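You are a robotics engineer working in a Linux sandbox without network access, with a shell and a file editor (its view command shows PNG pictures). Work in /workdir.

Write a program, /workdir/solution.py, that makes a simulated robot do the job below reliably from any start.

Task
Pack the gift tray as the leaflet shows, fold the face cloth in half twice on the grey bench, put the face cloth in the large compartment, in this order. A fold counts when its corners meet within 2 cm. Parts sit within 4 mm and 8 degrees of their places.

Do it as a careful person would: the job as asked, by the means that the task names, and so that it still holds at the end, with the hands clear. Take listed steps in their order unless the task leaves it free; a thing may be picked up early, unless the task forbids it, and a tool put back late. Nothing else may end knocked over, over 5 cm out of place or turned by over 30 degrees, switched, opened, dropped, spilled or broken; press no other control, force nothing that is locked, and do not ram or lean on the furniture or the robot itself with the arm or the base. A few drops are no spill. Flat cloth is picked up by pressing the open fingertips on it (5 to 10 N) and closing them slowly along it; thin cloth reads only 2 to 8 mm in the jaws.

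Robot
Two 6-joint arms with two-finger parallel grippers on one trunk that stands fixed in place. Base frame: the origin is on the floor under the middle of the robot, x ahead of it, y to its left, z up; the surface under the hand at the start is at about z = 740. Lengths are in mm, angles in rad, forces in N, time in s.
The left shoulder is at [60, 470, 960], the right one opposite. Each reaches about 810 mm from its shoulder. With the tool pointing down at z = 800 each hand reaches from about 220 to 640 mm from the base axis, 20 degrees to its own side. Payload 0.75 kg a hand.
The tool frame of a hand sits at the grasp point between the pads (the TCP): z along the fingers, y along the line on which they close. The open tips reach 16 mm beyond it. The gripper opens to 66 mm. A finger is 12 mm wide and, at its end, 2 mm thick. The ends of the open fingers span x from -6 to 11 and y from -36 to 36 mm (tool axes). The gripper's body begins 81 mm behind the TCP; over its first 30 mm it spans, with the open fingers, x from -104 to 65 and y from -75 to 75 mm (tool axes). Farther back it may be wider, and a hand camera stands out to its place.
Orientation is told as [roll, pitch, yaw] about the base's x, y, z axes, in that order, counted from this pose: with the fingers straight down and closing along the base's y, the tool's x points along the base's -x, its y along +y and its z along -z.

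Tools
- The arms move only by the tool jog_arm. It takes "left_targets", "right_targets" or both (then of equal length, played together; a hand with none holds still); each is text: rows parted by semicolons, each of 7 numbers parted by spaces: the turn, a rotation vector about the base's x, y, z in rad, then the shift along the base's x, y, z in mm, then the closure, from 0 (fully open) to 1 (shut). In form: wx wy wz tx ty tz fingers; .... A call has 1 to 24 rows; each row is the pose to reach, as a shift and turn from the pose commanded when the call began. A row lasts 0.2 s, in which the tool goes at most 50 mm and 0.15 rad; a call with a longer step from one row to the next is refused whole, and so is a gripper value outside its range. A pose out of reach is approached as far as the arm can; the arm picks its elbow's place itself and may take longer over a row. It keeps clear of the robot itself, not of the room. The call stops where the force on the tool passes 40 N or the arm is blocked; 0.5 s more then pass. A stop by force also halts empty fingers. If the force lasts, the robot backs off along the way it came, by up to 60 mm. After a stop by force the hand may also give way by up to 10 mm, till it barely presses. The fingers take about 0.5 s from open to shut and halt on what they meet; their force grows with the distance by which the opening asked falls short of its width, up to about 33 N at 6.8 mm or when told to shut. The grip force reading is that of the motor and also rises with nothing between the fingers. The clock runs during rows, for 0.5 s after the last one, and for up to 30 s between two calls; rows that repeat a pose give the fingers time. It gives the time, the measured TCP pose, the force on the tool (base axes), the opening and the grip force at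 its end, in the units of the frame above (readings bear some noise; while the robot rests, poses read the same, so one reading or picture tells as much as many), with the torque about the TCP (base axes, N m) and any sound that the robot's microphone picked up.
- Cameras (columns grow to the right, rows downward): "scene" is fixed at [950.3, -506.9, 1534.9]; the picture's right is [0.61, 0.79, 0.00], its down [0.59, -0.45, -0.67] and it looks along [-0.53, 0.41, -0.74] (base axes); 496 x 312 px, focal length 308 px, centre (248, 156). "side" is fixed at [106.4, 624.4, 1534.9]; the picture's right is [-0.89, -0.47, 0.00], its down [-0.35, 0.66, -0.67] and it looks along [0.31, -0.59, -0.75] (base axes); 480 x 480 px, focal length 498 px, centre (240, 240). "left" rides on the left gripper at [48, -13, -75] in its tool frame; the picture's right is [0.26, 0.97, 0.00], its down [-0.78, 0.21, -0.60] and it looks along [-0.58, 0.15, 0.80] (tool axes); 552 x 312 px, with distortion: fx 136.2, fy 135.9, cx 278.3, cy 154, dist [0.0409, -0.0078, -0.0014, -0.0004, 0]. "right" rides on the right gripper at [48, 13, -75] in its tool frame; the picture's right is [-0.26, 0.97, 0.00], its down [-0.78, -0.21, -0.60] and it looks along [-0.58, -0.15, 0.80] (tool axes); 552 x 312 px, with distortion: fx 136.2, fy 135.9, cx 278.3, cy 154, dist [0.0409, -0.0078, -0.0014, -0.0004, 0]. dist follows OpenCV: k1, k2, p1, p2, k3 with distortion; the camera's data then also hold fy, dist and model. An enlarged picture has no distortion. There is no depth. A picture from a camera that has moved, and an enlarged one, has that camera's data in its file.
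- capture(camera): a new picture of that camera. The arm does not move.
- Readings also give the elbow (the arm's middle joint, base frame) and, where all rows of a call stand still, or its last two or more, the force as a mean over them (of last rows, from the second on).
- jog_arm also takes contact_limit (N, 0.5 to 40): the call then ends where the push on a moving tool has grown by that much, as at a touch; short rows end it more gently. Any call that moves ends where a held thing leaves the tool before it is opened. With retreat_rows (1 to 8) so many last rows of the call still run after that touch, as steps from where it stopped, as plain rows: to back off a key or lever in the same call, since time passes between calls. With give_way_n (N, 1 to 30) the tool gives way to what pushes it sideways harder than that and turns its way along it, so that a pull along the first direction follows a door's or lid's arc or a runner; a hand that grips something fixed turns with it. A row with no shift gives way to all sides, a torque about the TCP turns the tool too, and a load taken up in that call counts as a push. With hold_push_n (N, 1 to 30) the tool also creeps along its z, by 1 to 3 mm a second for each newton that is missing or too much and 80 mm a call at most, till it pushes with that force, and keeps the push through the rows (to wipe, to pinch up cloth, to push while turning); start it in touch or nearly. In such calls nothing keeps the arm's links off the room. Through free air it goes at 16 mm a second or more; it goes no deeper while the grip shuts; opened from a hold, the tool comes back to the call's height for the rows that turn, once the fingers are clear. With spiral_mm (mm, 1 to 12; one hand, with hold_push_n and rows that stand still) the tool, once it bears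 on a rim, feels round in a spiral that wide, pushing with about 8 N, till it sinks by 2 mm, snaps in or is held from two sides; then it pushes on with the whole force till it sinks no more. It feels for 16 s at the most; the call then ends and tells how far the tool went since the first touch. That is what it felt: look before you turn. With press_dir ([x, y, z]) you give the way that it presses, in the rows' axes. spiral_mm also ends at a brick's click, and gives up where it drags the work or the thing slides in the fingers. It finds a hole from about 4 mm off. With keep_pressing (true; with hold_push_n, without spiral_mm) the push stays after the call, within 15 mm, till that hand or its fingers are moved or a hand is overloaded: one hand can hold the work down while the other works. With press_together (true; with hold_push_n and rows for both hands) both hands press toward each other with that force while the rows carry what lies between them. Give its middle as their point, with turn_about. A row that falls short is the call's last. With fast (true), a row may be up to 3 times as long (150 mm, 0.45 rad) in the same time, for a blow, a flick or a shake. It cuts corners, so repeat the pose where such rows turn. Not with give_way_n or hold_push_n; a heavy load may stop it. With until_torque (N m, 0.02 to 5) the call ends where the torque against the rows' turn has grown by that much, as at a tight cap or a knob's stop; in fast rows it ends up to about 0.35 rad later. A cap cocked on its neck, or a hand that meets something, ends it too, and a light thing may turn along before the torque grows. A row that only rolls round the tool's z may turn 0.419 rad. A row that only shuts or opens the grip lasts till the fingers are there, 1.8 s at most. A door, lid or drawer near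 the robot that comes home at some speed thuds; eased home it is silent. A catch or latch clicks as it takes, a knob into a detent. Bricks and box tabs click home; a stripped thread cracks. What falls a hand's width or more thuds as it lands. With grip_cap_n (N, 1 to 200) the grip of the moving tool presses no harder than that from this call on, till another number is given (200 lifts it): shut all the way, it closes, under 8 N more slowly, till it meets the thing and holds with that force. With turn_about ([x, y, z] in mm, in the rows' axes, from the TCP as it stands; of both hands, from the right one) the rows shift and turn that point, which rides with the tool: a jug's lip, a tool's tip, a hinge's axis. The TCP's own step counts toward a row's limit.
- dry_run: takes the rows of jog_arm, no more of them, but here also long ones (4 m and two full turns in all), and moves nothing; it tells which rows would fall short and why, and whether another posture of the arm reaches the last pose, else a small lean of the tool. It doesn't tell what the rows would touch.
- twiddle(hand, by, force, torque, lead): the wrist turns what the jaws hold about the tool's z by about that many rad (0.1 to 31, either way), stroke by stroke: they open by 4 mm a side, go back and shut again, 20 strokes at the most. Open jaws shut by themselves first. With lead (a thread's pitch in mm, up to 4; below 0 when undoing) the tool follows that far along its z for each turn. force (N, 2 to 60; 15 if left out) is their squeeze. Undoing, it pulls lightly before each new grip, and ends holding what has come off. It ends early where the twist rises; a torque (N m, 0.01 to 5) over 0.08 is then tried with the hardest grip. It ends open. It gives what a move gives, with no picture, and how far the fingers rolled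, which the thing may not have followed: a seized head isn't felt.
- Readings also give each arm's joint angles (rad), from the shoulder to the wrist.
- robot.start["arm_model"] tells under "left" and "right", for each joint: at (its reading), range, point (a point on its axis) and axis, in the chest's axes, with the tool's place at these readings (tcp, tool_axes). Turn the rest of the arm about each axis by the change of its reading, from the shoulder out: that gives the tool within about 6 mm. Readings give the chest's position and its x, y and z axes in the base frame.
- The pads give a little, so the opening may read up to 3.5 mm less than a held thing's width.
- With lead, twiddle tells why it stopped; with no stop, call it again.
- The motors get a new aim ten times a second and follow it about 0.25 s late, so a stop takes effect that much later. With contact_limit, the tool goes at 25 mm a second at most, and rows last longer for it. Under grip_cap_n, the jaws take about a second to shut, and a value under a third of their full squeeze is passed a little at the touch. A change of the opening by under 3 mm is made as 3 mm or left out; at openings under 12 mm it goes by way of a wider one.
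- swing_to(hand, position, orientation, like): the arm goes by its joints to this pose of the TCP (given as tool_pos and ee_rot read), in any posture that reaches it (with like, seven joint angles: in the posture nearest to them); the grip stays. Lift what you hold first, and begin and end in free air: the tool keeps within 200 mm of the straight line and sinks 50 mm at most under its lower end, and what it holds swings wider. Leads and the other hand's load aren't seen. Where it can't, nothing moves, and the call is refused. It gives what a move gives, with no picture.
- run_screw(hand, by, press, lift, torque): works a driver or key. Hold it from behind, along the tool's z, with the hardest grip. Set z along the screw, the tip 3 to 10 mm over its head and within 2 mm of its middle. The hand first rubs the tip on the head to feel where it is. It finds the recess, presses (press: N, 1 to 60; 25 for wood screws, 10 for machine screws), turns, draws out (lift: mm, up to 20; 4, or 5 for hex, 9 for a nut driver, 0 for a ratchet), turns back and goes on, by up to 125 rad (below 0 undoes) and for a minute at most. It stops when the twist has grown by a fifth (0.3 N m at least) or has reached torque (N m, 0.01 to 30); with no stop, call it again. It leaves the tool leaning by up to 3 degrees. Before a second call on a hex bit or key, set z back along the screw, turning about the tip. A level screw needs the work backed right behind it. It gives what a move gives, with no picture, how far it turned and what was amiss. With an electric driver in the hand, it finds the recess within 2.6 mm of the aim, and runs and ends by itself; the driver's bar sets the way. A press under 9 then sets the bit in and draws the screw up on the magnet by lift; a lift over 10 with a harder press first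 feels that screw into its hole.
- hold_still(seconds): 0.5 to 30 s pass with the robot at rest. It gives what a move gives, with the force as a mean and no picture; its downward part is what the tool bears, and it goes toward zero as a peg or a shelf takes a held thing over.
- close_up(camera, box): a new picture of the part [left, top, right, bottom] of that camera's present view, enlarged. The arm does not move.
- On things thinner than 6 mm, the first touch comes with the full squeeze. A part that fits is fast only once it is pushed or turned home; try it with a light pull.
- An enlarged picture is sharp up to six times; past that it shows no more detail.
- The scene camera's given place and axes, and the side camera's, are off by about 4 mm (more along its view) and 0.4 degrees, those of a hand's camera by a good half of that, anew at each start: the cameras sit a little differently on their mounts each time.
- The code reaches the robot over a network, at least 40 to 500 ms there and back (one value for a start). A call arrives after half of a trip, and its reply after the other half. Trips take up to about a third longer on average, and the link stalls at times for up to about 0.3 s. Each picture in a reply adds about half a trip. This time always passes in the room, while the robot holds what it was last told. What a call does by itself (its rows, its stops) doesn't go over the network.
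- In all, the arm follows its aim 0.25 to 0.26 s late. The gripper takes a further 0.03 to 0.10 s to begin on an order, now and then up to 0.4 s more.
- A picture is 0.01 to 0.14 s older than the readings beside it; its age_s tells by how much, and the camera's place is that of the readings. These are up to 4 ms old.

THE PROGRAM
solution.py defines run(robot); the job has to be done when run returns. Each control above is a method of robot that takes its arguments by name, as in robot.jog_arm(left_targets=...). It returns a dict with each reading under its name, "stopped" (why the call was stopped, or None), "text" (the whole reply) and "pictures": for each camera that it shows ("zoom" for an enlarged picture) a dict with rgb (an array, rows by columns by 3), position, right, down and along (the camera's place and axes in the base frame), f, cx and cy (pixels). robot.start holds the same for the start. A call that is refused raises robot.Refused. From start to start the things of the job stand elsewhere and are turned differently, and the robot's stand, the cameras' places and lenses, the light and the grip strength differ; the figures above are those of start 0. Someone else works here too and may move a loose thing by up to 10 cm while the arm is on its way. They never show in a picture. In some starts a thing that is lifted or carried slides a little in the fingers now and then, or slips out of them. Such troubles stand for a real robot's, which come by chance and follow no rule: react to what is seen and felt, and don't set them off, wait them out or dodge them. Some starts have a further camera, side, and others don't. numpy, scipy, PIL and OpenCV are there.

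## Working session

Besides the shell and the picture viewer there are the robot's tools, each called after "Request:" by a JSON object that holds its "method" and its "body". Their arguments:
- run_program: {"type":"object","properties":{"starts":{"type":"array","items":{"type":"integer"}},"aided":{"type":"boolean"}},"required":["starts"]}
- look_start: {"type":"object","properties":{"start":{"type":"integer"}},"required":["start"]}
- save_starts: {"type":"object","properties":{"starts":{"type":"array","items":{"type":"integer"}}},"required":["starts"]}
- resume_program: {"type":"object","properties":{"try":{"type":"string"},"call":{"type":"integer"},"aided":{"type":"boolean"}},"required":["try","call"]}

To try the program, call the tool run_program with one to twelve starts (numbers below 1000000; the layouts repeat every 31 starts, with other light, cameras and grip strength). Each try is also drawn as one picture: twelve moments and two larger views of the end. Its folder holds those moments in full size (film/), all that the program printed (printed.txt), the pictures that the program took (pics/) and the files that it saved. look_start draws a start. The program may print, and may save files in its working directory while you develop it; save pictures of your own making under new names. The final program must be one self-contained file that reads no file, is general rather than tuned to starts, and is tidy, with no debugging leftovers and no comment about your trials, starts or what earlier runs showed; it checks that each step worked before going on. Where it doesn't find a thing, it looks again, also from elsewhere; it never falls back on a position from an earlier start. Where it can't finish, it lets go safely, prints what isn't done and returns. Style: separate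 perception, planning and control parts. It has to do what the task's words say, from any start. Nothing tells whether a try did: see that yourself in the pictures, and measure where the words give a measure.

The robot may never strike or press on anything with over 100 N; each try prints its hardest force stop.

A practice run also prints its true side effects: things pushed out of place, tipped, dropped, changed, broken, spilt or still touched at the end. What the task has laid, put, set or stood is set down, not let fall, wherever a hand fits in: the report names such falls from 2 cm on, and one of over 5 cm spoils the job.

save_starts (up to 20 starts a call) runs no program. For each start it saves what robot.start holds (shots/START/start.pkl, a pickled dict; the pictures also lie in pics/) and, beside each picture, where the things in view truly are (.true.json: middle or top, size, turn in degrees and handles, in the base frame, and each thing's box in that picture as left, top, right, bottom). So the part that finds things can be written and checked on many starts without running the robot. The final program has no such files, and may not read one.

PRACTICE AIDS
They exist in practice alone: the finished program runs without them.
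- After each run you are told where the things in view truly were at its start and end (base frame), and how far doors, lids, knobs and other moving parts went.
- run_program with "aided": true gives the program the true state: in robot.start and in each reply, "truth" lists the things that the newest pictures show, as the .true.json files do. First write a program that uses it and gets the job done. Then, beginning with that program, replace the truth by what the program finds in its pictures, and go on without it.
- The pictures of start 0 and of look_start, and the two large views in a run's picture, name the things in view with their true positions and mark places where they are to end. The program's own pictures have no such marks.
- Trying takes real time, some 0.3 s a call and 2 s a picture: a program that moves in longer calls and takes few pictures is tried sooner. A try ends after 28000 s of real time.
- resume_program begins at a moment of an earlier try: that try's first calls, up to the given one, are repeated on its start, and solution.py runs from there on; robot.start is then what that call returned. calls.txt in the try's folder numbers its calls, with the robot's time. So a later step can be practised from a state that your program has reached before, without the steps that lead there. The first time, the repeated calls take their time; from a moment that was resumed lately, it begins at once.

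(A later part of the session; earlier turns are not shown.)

View /workdir/tmp/m.png

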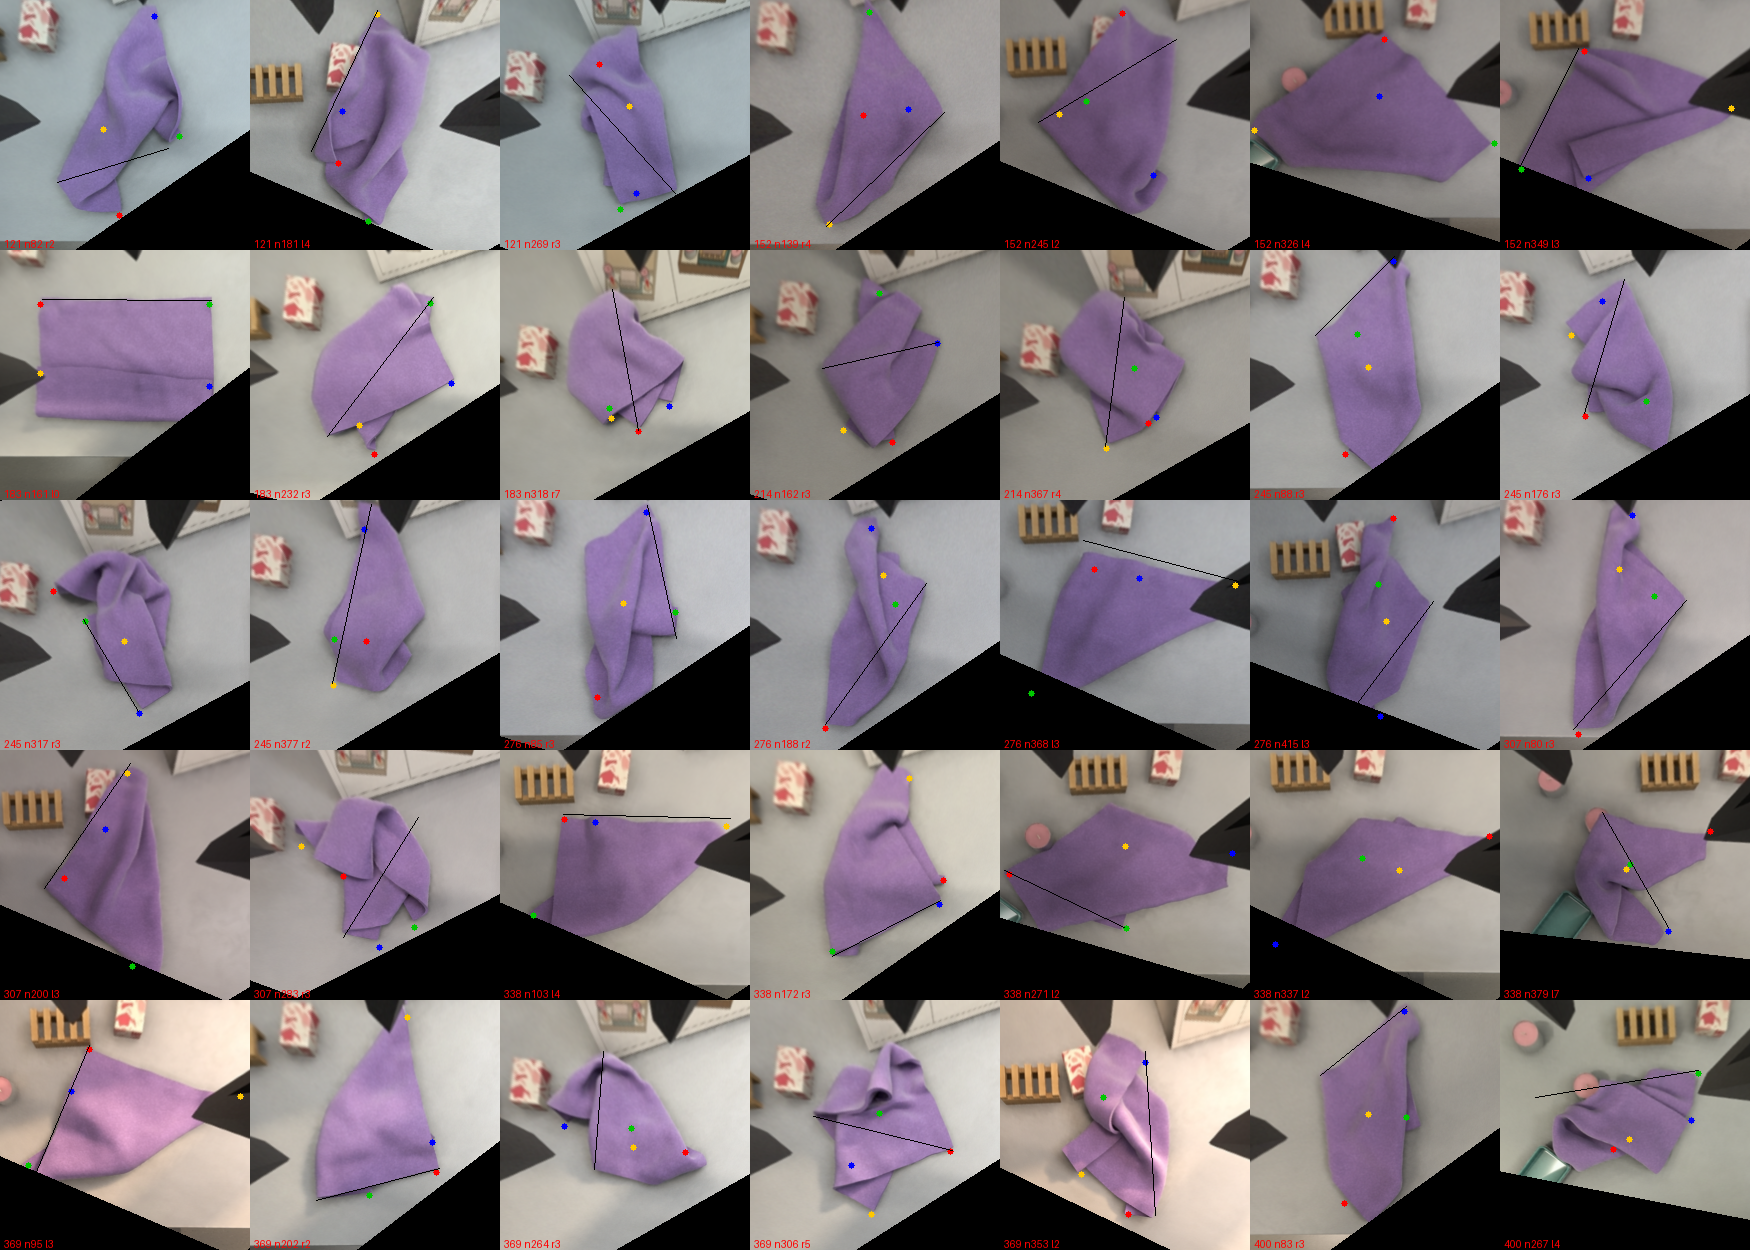

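```bash
cd /workdir; python3 an/after.py COARSE '059*' 0 21; grep -h "^COARSE" runs/059*/out.txt | sed 's/\.[0-9]* / /g; s/  */ /g' | cut -c1-170
```

```text
15
COARSE n106 t169 [[330, 31, 754], [472, -57, 754], [653, -33, 750], [471, 42, 742]] 0 780 | l [381 97 741.8] o3 Fz10 | r [467 -56 758.4] o4 Fz-3
COARSE n78 t124 [[450, 197, 743], [366, 144, 744], [396, 21, 768], [552, 128, 758]] 0 793 | l [537 131 742.1] o3 Fz10 | r [390 21 761.5] o3 Fz-4
COARSE n206 t353 [[564, 5, 744], [670, 33, 773], [590, -96, 743], [389, 28, 743]] 0 788 | l [397 29 742.9] o3 Fz9 | r [ 576 -108 766.5] o3 Fz-1
COARSE n60 t109 [[429, 132, 745], [372, 69, 744], [443, -74, 764], [535, 68, 758]] 0 792 | l [530 66 742.4] o3 Fz6 | r [436 -73 758.7] o3 Fz-3
COARSE n82 t139 [[445, 208, 743], [352, 154, 743], [410, 4, 767], [569, 113, 744]] 0 793 | l [553 117 741.5] o3 Fz10 | r [405 4 757.8] o3 Fz-2
COARSE n217 t400 [[364, -32, 749], [381, -139, 743], [544, -76, 745], [498, -27, 766]] 0 778 | l [360 -40 744.3] o3 Fz1 | r [ 538 -110 755.3] o4 Fz1
COARSE n278 t516 [[401, 204, 753], [535, 104, 741], [503, -27, 750], [416, -18, 749]] 0 786 | l [524 107 741.8] o3 Fz10 | r [464 -59 757.5] o4 Fz-3
COARSE n359 t668 [[687, 93, 743], [550, 86, 744], [403, 29, 769], [519, 46, 742]] 0 788 | l [548 82 744.4] o4 Fz10 | r [419 28 759.3] o3 Fz-2
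COARSE n327 t602 [[378, -126, 746], [582, -113, 743], [683, -60, 749], [600, -90, 742]] 0 789 | l [ 389 -121 746.5] o2 Fz7 | r [ 601 -126 762.9] o2 Fz1
COARSE n121 t249 [[371, -90, 748], [603, -96, 742], [681, 14, 774], [621, -31, 743]] 0 785 | l [385 -81 747.1] o2 Fz5 | r [ 609 -125 760.5] o2 Fz-0
COARSE n196 t354 [[503, -96, 743], [378, 76, 757], [447, -68, 770], [656, -31, 743]] 0 776 | l [394 72 747.4] o6 Fz12 | r [466 -67 757.7] o2 Fz-4
COARSE n314 t579 [[471, 186, 751], [401, 17, 749], [522, -144, 745], [535, 31, 743]] 0 774 | l [477 176 741.5] o3 Fz10 | r [424 24 762 ] o2 Fz-4
COARSE n138 t248 [[544, -120, 764], [395, -14, 743], [525, -119, 743], [594, -236, 752]] 0 778 | l [387 -24 744.4] o6 Fz10 | r [ 561 -128 759.5] o2 Fz-2
COARSE n226 t409 [[401, -54, 770], [375, 46, 745], [462, -69, 745], [657, -24, 752]] 0 777 | l [369 90 743.6] o6 Fz15 | r [431 -51 760.4] o2 Fz-3
COARSE n140 t253 [[256, 156, 690], [407, 86, 743], [558, 99, 743], [446, 129, 743]] 0 783 | l [552 108 741.8] o3 Fz12 | r [384 86 760.2] o4 Fz-3
COARSE n362 t670 [[401, 88, 748], [476, -115, 760], [677, -24, 745], [541, -41, 743]] 0 775 | l [411 85 741.8] o3 Fz10 | r [ 491 -120 757.4] o3 Fz-3
```

View /workdir/tmp/m.png

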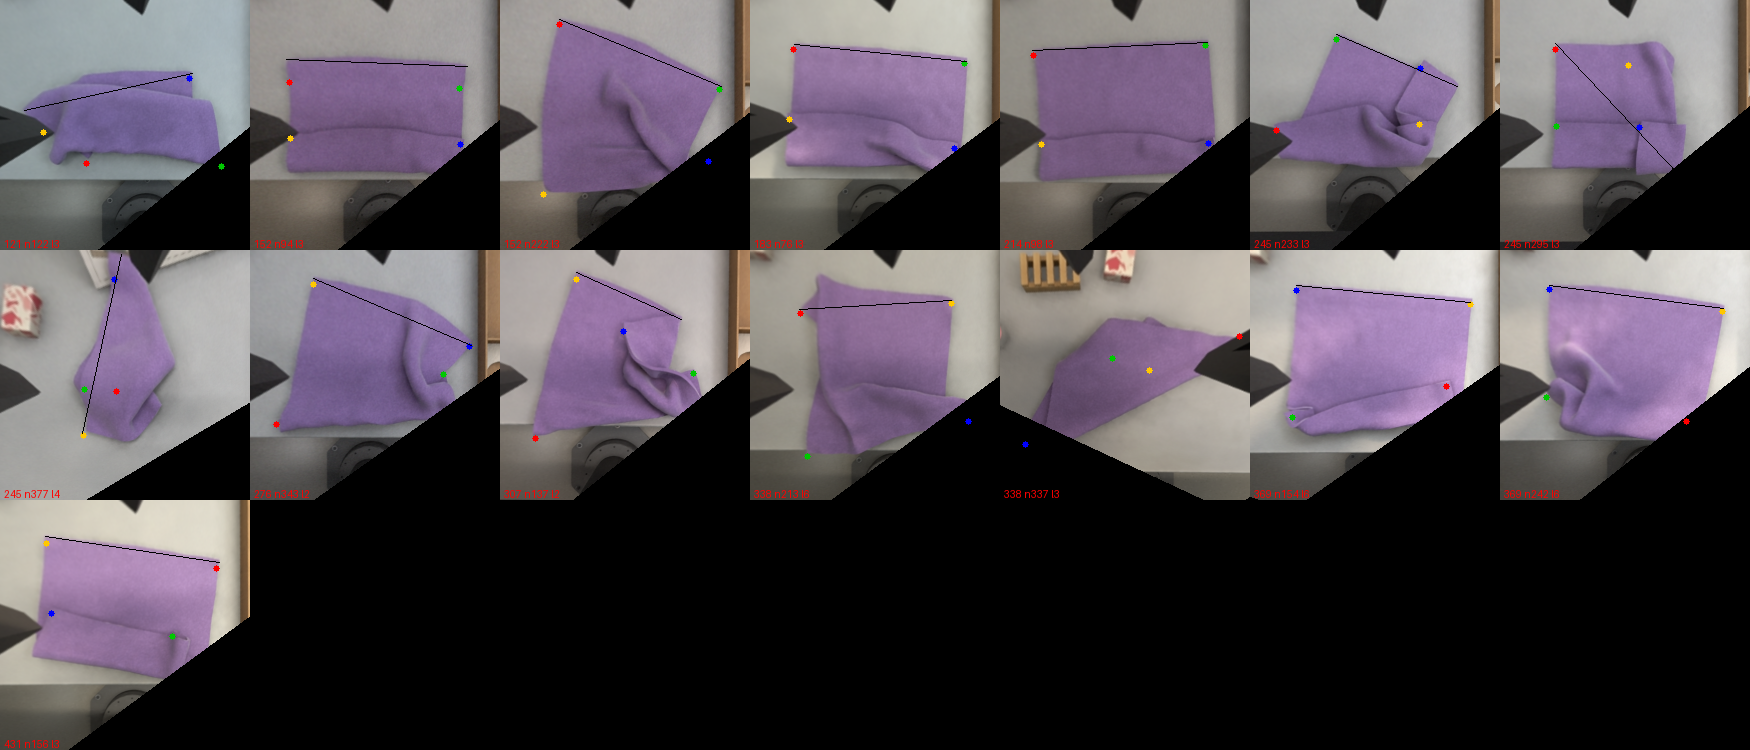

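```bash
cd /workdir; ls; wc -l src/*; cat src/g_folding.py
```

```text
__pycache__
an
exp
pics
runs
shots
solution.py
src
start0
tmp
tools
   181 src/a_geometry.py
    75 src/b_models.py
   507 src/c_perception.py
    69 src/c_perception2.py
   152 src/d_planning.py
   148 src/d_planning2.py
   146 src/e_control.py
   493 src/f_packing.py
   391 src/g_folding.py
    17 src/z_main.py
  2179 total


class Folder:
    """Folds the cloth twice and lays it in the tray."""

    HEM, INSIDE, SPAN, PRESS = 16.0, 8.0, 208.0, 11.0
    ACROSS, BITE, FLAP = 70.0, 17.0, 10.0
    BIAS = np.array([[6.5, 8.3], [-2.5, 8.3]])
    DRAWN_ALONG = np.array([[26.0, 12.0], [8.0, 12.0]])

    def __init__(self, cell):
        self.cell, self.world, self.eyes, self.motion = cell, cell.world, cell.eyes, cell.motion
        self.hands = (cell.right, cell.left)
        self.folds, self.trails, self.centre = 0, 0, None

    def log(self, tag):  #D
        pass  #D
  #D
    def run(self):
        """Looks the cloth over before each step, and goes back a step where it does not lie as it should."""
        for _ in range(16):
            outline = self.look_over() if self.folds else None
            self.log("STATE%d" % self.folds)
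            if self.folds == 0:
                self.first_fold()
                self.folds = 1
            elif not is_folded(outline, self.folds):
                self.folds -= 1
                if self.folds == 0:
                    self.loosen(self.centre, outline.corners())
            elif self.folds == 1:
                self.fold_twice(outline)
                self.folds = 2
            elif in_compartment(outline, self.world.place_of(self.cell.tray)):
                return
            else:
                self.stow(*outline.box())
            self.let_go()
        raise Trouble("the face cloth did not stay folded")

    @property
    def site(self):
        """Where the middle of the once folded cloth's open edge is to lie."""
        return np.array([self.cell.front + 140, max(-50.0, self.cell.beside + 185)])

    @property
    def middle(self):
        """A place between the arms round which there is room for the loose cloth."""
        return np.maximum(self.site, [0, 15])

    def outline(self, hand, centre, radius, layers=1):
        view = self.eyes.look(hand.name, np.r_[centre, BENCH] + ring(radius, 0))
        return ClothOutline(view, self.world.camera(view), centre, radius, BENCH + LAYER * (layers + 0.5) / 2)

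    def corner_near(self, hand, expected, radius, arm=30):
        """The corner that the hand sees nearest to the expected one, or None."""
        found = [corner for corner in self.outline(hand, expected.place, radius + 60).corners(arm)
                 if norm(corner.place - expected.place) < radius and abs(wrap(corner.yaw - expected.yaw)) < 0.7]
        print("  near", hand.name, expected.place, [(c.place, np.degrees(c.yaw), c.flaw) for c in found])  #D
        return min(found, key=lambda corner: norm(corner.place - expected.place) / 10 + corner.flaw, default=None)

    def locate(self):
        """The middle of the cloth, looked for from more places until it is seen."""
        cell = self.cell
        plan = Plan(WORK_AREA[0] - 60, WORK_AREA[1] + 60, 6.0)
        for number in range(4):
            poses = {hand: lookouts(hand.name)[number if number < 3 or hand is cell.right else 0] for hand in self.hands}
            for hand in self.hands[::-1]:
                if number:
                    cell.travel(hand, poses[hand])
                else:
                    cell.rest(hand)
            mask = covered_bench(self.world, [self.eyes.look(name) for name in HANDS], plan, ["purple"])
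            if mask.sum() * plan.cell ** 2 > 6000:
                return np.median(plan.places[mask], axis=0)
        raise Trouble("the face cloth was not found")

    def survey(self, hand, centre, layers=1, yaw=None):
        """The cloth's whole outline as a hand sees it from above."""
        self.cell.rest(*[other for other in self.hands if other is not hand])
        pose = viewpoint(hand.arm, centre, 250, yaw)
        self.cell.travel(hand, reachable(hand.arm, pose + np.r_[25 * tool_frame(pose)[:3, 0], 0, 0, 0]), Hand.WIDEST)
        return self.outline(hand, centre, 230, layers)

    def look_over(self):
        """The folded cloth's outline as the hand that is to take it next sees it."""
        cell = self.cell
        hand, yaw = cell.right, np.pi * (self.folds == 1)
        if self.folds == 2:
            cell.rest(cell.left)
            cell.look_at_tray()
        for attempt in range(3):
            outline = self.survey(hand, self.centre, 2 * self.folds, yaw)
            print("  box", outline.area, outline.area > 6000 and outline.box()[1], outline.clear.mean())  #D
            seen = outline.points.mean(axis=0) if outline.area > 6000 else self.locate()
            moved, self.centre = norm(seen - self.centre), seen
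            if moved < 35 and (attempt or is_folded(outline, self.folds)):
                break
        return outline

    def pinch(self, hand, pose, gap, height):
        """Presses the open fingertips on the cloth and closes them along it. Returns where, or None if they miss it."""
        self.motion.set_jaws({hand: gap})
        free = hand.push
        while height > -13:
            if self.motion.follow({hand: [np.r_[pose[:2], BENCH + height, pose[3:]]]}, step=8, press=True):
                return None
            self.log("down")
            lacking = self.PRESS - (hand.push - free)
            if lacking < 2 or hand.pose[2] - BENCH - height > 11:
                break
            height -= np.clip(lacking / 2, 2, 5)
        touched = hand.pose[:2]
        self.motion.set_jaws({hand: 0.0}, rows=8)
        self.motion.set_jaws({hand: 0.0})
        self.log("pinched")
        return touched if self.holding(hand) else None

    def scoop(self, hand, place, inward):
        """Slides one fingertip along the bench under a fold, and brings the other one down on top of it."""
        gap = 58.0
        hover = scoop_pose(hand.arm, place, inward, -12, gap, BENCH + 7)
        self.cell.travel(hand, raised(hover, 25), gap)
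        self.motion.follow({hand: [hover]}, step=9)
        self.motion.settle({hand: hover}, 2.5, 1)
        self.log("hover")
        under = scoop_pose(hand.arm, place, inward, 18, gap, BENCH + 7 + hand.pose[2] - hover[2])
        if self.motion.follow({hand: [under]}, step=4, hold_push_n=1.5, press_dir=[0, 0, -1]):
            return False
        self.log("under")
        level = hand.pose[2] - gap / 2 * np.sin(SCOOP_LEAN)
        self.motion.follow({hand: [scoop_pose(hand.arm, place, inward, 38, 12, level + 3)]}, step=3, gaps={hand: 12.0})
        self.motion.set_jaws({hand: 0.0}, rows=2)
        self.log("scooped")
        return self.holding(hand)

    @staticmethod
    def holding(*hands):
        return all(1.2 < hand.opening < 40 and hand.gap == 0 for hand in hands)

    def release(self, *hands, gap=30.0, rows=5):
        self.motion.set_jaws({hand: gap for hand in hands}, rows=rows)
        self.log("open")
        self.motion.follow({hand: [raised(hand.pose, 25), reachable(hand.arm, raised(hand.pose, 70))] for hand in hands},
                           step=14)
        self.log("free")

    def let_go(self):
        """Frees the hands if a step has failed. Cloth that hangs from them is laid down by the last one."""
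        for hand in sorted(self.hands, key=lambda hand: (self.holding(hand), -hand.opening)):
            if hand.gap < 20 or hand.pose[2] < BENCH + 45:  #D
                self.log("FAILED")
            if self.holding(hand) and hand.pose[2] > BENCH + 45 and not self.holding(*self.hands):
                if self.folds == 0:
                    self.trail(hand)
                else:
                    self.cell.go(hand, [reachable(hand.arm, raised(hand.pose, BENCH + 30 - hand.pose[2]))], step=14)
            if hand.gap < 20 or hand.pose[2] < BENCH + 45:
                self.release(hand, gap=45.0)

    def take_edge(self, hand, corner, side):
        """Pinches the side edge by a corner, having looked at it from high and from close above."""
        def pose(height):
            return edge_pose(hand.arm, corner, side, self.INSIDE, self.HEM, BENCH + height, 0.12)

        for height, radius in ((120, 110), (44, 25)):
            self.cell.travel(hand, pose(height), Hand.WIDEST)
            corner = self.corner_near(hand, corner, radius)
            if corner is None:
                return False
        return self.pinch_at(hand, pose(0), 36.0, 1) is not None and hand.opening < LAYER + 1

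    def pinch_at(self, hand, pose, gap, layers):
        hover = raised(pose, 18 + LAYER * layers)
        self.cell.go(hand, [raised(hover, 12), hover], step=12, gaps={hand: gap})
        self.motion.settle({hand: hover}, 2.0)
        return self.pinch(hand, pose, gap, 5.0 * layers - 8)

    def take_heap(self, place, gap):
        """Pinches the cloth at a place with the hand that reaches it best, and returns that hand."""
        cell = self.cell
        poses = {hand: best_pose(hand.arm, place, BENCH + 12, hand.arm.bearing(place) + np.array([0, -0.5, 0.5]),
                                 cell.far, hand.pose) for hand in self.hands}
        hand = min(self.hands, key=lambda hand: poses[hand][1])
        cell.rest(*[other for other in self.hands if other is not hand])
        cell.travel(hand, raised(poses[hand][0], 70), Hand.WIDEST)
        self.pinch(hand, poses[hand][0], gap, 10.0)
        return hand

    def drag(self, grip, shift, gap=Hand.WIDEST, lift=2.0):
        """Grips the cloth at a place and slides it over the bench."""
        hand = self.take_heap(grip, gap)
        if self.holding(hand):
            self.cell.go(hand, [reachable(hand.arm, hand.pose + np.r_[shift, lift, 0, 0, 0])], step=16)
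            self.log("dragged")
        self.release(hand, gap=60.0)

    def trail(self, hand):
        """Lets the cloth hang from one hand and draws it out on the bench."""
        first, last = trail_ends(hand.name, self.middle, self.trails)
        self.trails += 1
        self.cell.rest(*[other for other in self.hands if other is not hand])
        here = hand.pose

        def pose(place, height):
            return reachable(hand.arm, make_pose(place, BENCH + height, here[3]))

        self.cell.go(hand, [pose(here[:2], max(200, here[2] - BENCH)), pose(here[:2], 380), pose(first, 380)], step=30)
        self.log("hung")
        self.cell.go(hand, [pose(first, 345), pose(first + 0.85 * (last - first), 70), pose(last, 22)], step=22)
        self.log("trailed")
        self.release(hand, gap=45.0)

    def loosen(self, centre, corners):
        """Takes the cloth up, by its clearest corner or now and then by its middle, and draws it out."""
        hand = self.take_heap(corners[0].at(18, 18) if corners and self.trails % 3 < 2 else centre, 30.0)
        if self.holding(hand):
            self.trail(hand)
        else:
            self.trails += 1
            self.release(hand, gap=45.0)

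    def first_fold(self):
        """Works the cloth until a hem lies ready on its far side, and folds it by that hem."""
        cell, expected, setbacks = self.cell, None, 0
        for _ in range(24):
            centre = self.locate()
            corners = fused_corners([self.survey(hand, centre).corners() for hand in self.hands[::-1]])
            pair, expected = corner_pair(corners, expected), None
            print("pair", [[(c.place, np.degrees(c.yaw), c.flaw) for c in cs] for cs in [corners, [], pair or []]])  #D
            self.log("pair")
            if pair is None or setbacks >= 4:
                self.loosen(centre, corners)
                setbacks = 0
                continue
            ends = np.array([corner.place for corner in pair])
            shift = shift_into_reach([hand.arm for hand in self.hands], ends, centre, cell.front, cell.beside)
            if shift.any():
                behind = ends.mean(axis=0) + 72 * heading(angle_of(ends[1] - ends[0]) + np.pi / 2)
                self.drag(centre + np.clip(behind - centre, -25, 25), shift)
                expected, setbacks = ends + shift, setbacks + 1
            elif not self.take_ends(pair):
                setbacks += 2
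            elif not is_far_hem(*pair):
                self.lay_out(min(norm(ends[1] - ends[0]), self.SPAN - 10))
                setbacks += 1
            elif self.fold_once():
                return
            self.let_go()
        raise Trouble("the face cloth could not be laid out")

    def take_ends(self, pair):
        """Pinches both ends of a hem, each with the hand on its side."""
        right, left = self.hands
        ends = sorted(zip(pair, (-1, 1)), key=lambda end: end[0].place[1])
        self.cell.rest(left)
        if not self.take_edge(right, *ends[0]):
            return False
        yaw = min(np.pi, right.arm.bearing(right.pose) + 2.15)
        aside = reachable(right.arm, make_pose(right.pose, BENCH + 22, yaw, (0, 0.5)))
        self.cell.go(right, [raised(right.pose, 14), aside])
        self.log("aside")
        return self.holding(right) and self.take_edge(left, *ends[1]) and self.holding(right)

    def lay_out(self, span):
        """Hangs the cloth from both hands and lays it down so that its lower hem lies flat on the far side."""
        self.log("COARSE")
        ends = self.site + [[50, -CLOTH / 2], [50, CLOTH / 2]]
        if (self.spread(ends, span - 28, (35, 130, 0.1))
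                and self.spread(ends, span, (30, 220, 0.2), (0, 325, 0.2), (-45, 305, 0.2))
                and self.spread(ends, span, (-15, 250, 0.2), (83, 190, 0.2), (150, 110, 0.2), (185, 30, 0.2))):
            self.release(*self.hands, gap=45.0)

    def spread(self, ends, span, *stations, step=25):
        """Moves both hands with the hem through stations. Tells whether they got there with it."""
        paths = {hand: [hem_pose(hand.arm, ends, OWN_SIDE[hand.name], span, *station) for station in stations]
                 for hand in self.hands}
        stopped = self.motion.follow(paths, step=step)
        self.log("spread")
        return not stopped and self.holding(*self.hands)

    def lay_lower_half(self):
        """Hangs the cloth from the held hem and lays its lower half on the bench, anew if that lies askew.

        Returns the lower corners, or None if the hem was lost or they do not show.
        """
        wanted = [Corner(self.site + [0, side * CLOTH / 2], yaw) for side, yaw in ((-1, np.pi / 2), (1, np.pi))]
        ends = np.array([corner.place for corner in wanted])
        aim = ends + self.DRAWN_ALONG
        if not self.spread(ends, self.SPAN - 28, (-15, 130, 0.1)):
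            return None
        for attempt in range(3):
            span, ahead = self.SPAN + 8 + 4 * attempt, 15 * attempt
            if not (self.spread(aim, span, (0, 220, 0.2), (-20, 325, 0.2), (-55 - ahead, 305, 0.2))
                    and self.spread(aim, span, (-15 - ahead, 250, 0.2), (83, 190, 0.2), (150, 120, 0.2))
                    and self.spread(ends, span, (110, 120, 0.2), (72, 85, 0.25))):
                return None
            lower = [self.corner_near(hand, corner, 70, 26) for hand, corner in zip(self.hands, wanted)]
            if not any(lower) or (all(lower) and lies_straight(*lower)):
                break
        return lower if all(lower) and abs(norm(lower[1].place - lower[0].place) - CLOTH) < 25 else None

    def fold_once(self):
        """Lays the held hem on the opposite one, swung a little to the left.

        The inner layer has the shorter way round the next fold, and would otherwise stand out after it.
        """
        self.log("HEM")
        lower = self.lay_lower_half()
        if lower is None:
            return False

        def ends():
            return self.BIAS + [corner.place for corner in lower]

        if not (self.spread(ends(), self.SPAN + 4, (150, 100, 0.2), (100, 100, 0.2), (70, 80, 0.2), step=20)
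                and self.spread(ends(), self.SPAN, (self.HEM + 12, 45, 0.1), step=12)):
            return False
        lower = [self.corner_near(hand, corner, 30, 26) or corner for hand, corner in zip(self.hands, lower)]
        if not self.spread(ends(), self.SPAN, (self.HEM, 17, 0.0), step=12):
            return False
        self.release(*self.hands)
        self.centre = np.mean(ends(), axis=0) - [CLOTH / 4, 0]
        return True

    def fold_twice(self, outline):
        """Lays the right end of the once folded cloth on its left end, moving along the first fold."""
        hand = self.cell.right
        first, last = fold_ends(outline, self.ACROSS)
        way = unit(last - first)

        def pose(place, height, lean):
            return reachable(hand.arm, make_pose(place, BENCH + height, angle_of(way) + np.pi / 2, lean * way), angle_of(way))

        for height, reach in ((120, 30), (50, 12)):
            self.cell.travel(hand, pose(first + self.BITE * way, height, 0.21), Hand.WIDEST)
            first = self.outline(hand, first, 80, 2).edge_at(first, -way, 50, reach)
            print("  first", first, np.degrees(angle_of(way)))  #D
        touched = self.pinch_at(hand, pose(first + self.BITE * way, 0, 0.21), 54.0, 2)
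        if touched is None:
            return
        start = hand.pose[:2]

        def over(*stations):
            flap = (touched - first) @ way + self.FLAP + 25 * (pose(last - 30 * way, 26, -0.2)[4:] @ way - 0.1)
            print("  flap", flap, (touched - first) @ way, hand.opening)  #D
            path = [pose(start + share * ((last - start) @ way - flap) * way, height, 0.21 - 0.41 * share)
                    for share, height in stations]
            moved = self.cell.go(hand, path, step=15)
            self.log("arc")
            return path[-1] if moved and self.holding(hand) else None

        if over((0.05, 60), (0.25, 102), (0.5, 118), (0.6, 114)) is None:
            return
        last = self.outline(hand, last, 80, 2).edge_at(last, way, 50, 30)
        print("  last", last)  #D
        end = over((0.8, 92), (0.95, 55), (1, 26))
        if end is None:
            return
        self.motion.settle({hand: end}, 2.0, 1)
        self.motion.follow({hand: [hand.pose + np.r_[14 * way, 6, 0, 0, 0]]}, step=3, gaps={hand: 30.0})
        self.log("open")
        self.cell.go(hand, [raised(hand.pose, 30), raised(hand.pose, 70)], step=14)
        self.log("free")
        self.centre = last - CLOTH / 4 * way + (self.ACROSS - CLOTH / 4) * heading(angle_of(way) + np.pi / 2)

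    def stow(self, corners, sides):
        """Takes the stack by its last fold, and draws it over the tray's wall into the large compartment."""
        cell, hand = self.cell, self.cell.right
        if not self.scoop(hand, (corners[0].place + corners[3].place) / 2, corners[0].yaw):
            return
        start, end = hand.pose, self.world.place_of(cell.tray) @ frame(LARGE_COMPARTMENT)

        def pose(place, height, yaw, lean):
            return reachable(hand.arm, make_pose(place, BENCH + height, yaw, lean * heading(yaw + np.pi / 2)))

        def inside(*stations):
            return [pose(apply(end, np.array([0, y, 0])), height, yaw_of(end), lean) for y, height, lean in stations]

        gate = inside((205, 45, 0.55))[0]
        steer = np.clip(wrap(angle_of(start[:2] - gate[:2]) - np.pi / 2), -0.45, 0.45)
        approach = [pose(start[:2] + share * (gate[:2] - start[:2]), height, steer, 0.6) for share, height in ((0.25, 35), (0.8, 40))]
        for path in (approach + [gate], inside((150, 62, 0.5), (70, 62, 0.5)), inside((10, 45, 0.45), (-34, 26, 0.45))):
            moved = cell.go(hand, path, step=18)
            self.log("stow")
            self.centre = hand.pose[:2] + [0, 35]
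            if not (moved and self.holding(hand)):
                return
        self.motion.set_jaws({hand: 32.0}, rows=4)
        cell.go(hand, [drawn_back(hand.pose, 30), raised(drawn_back(hand.pose, 45), 50)], step=16)
        self.log("free")
```

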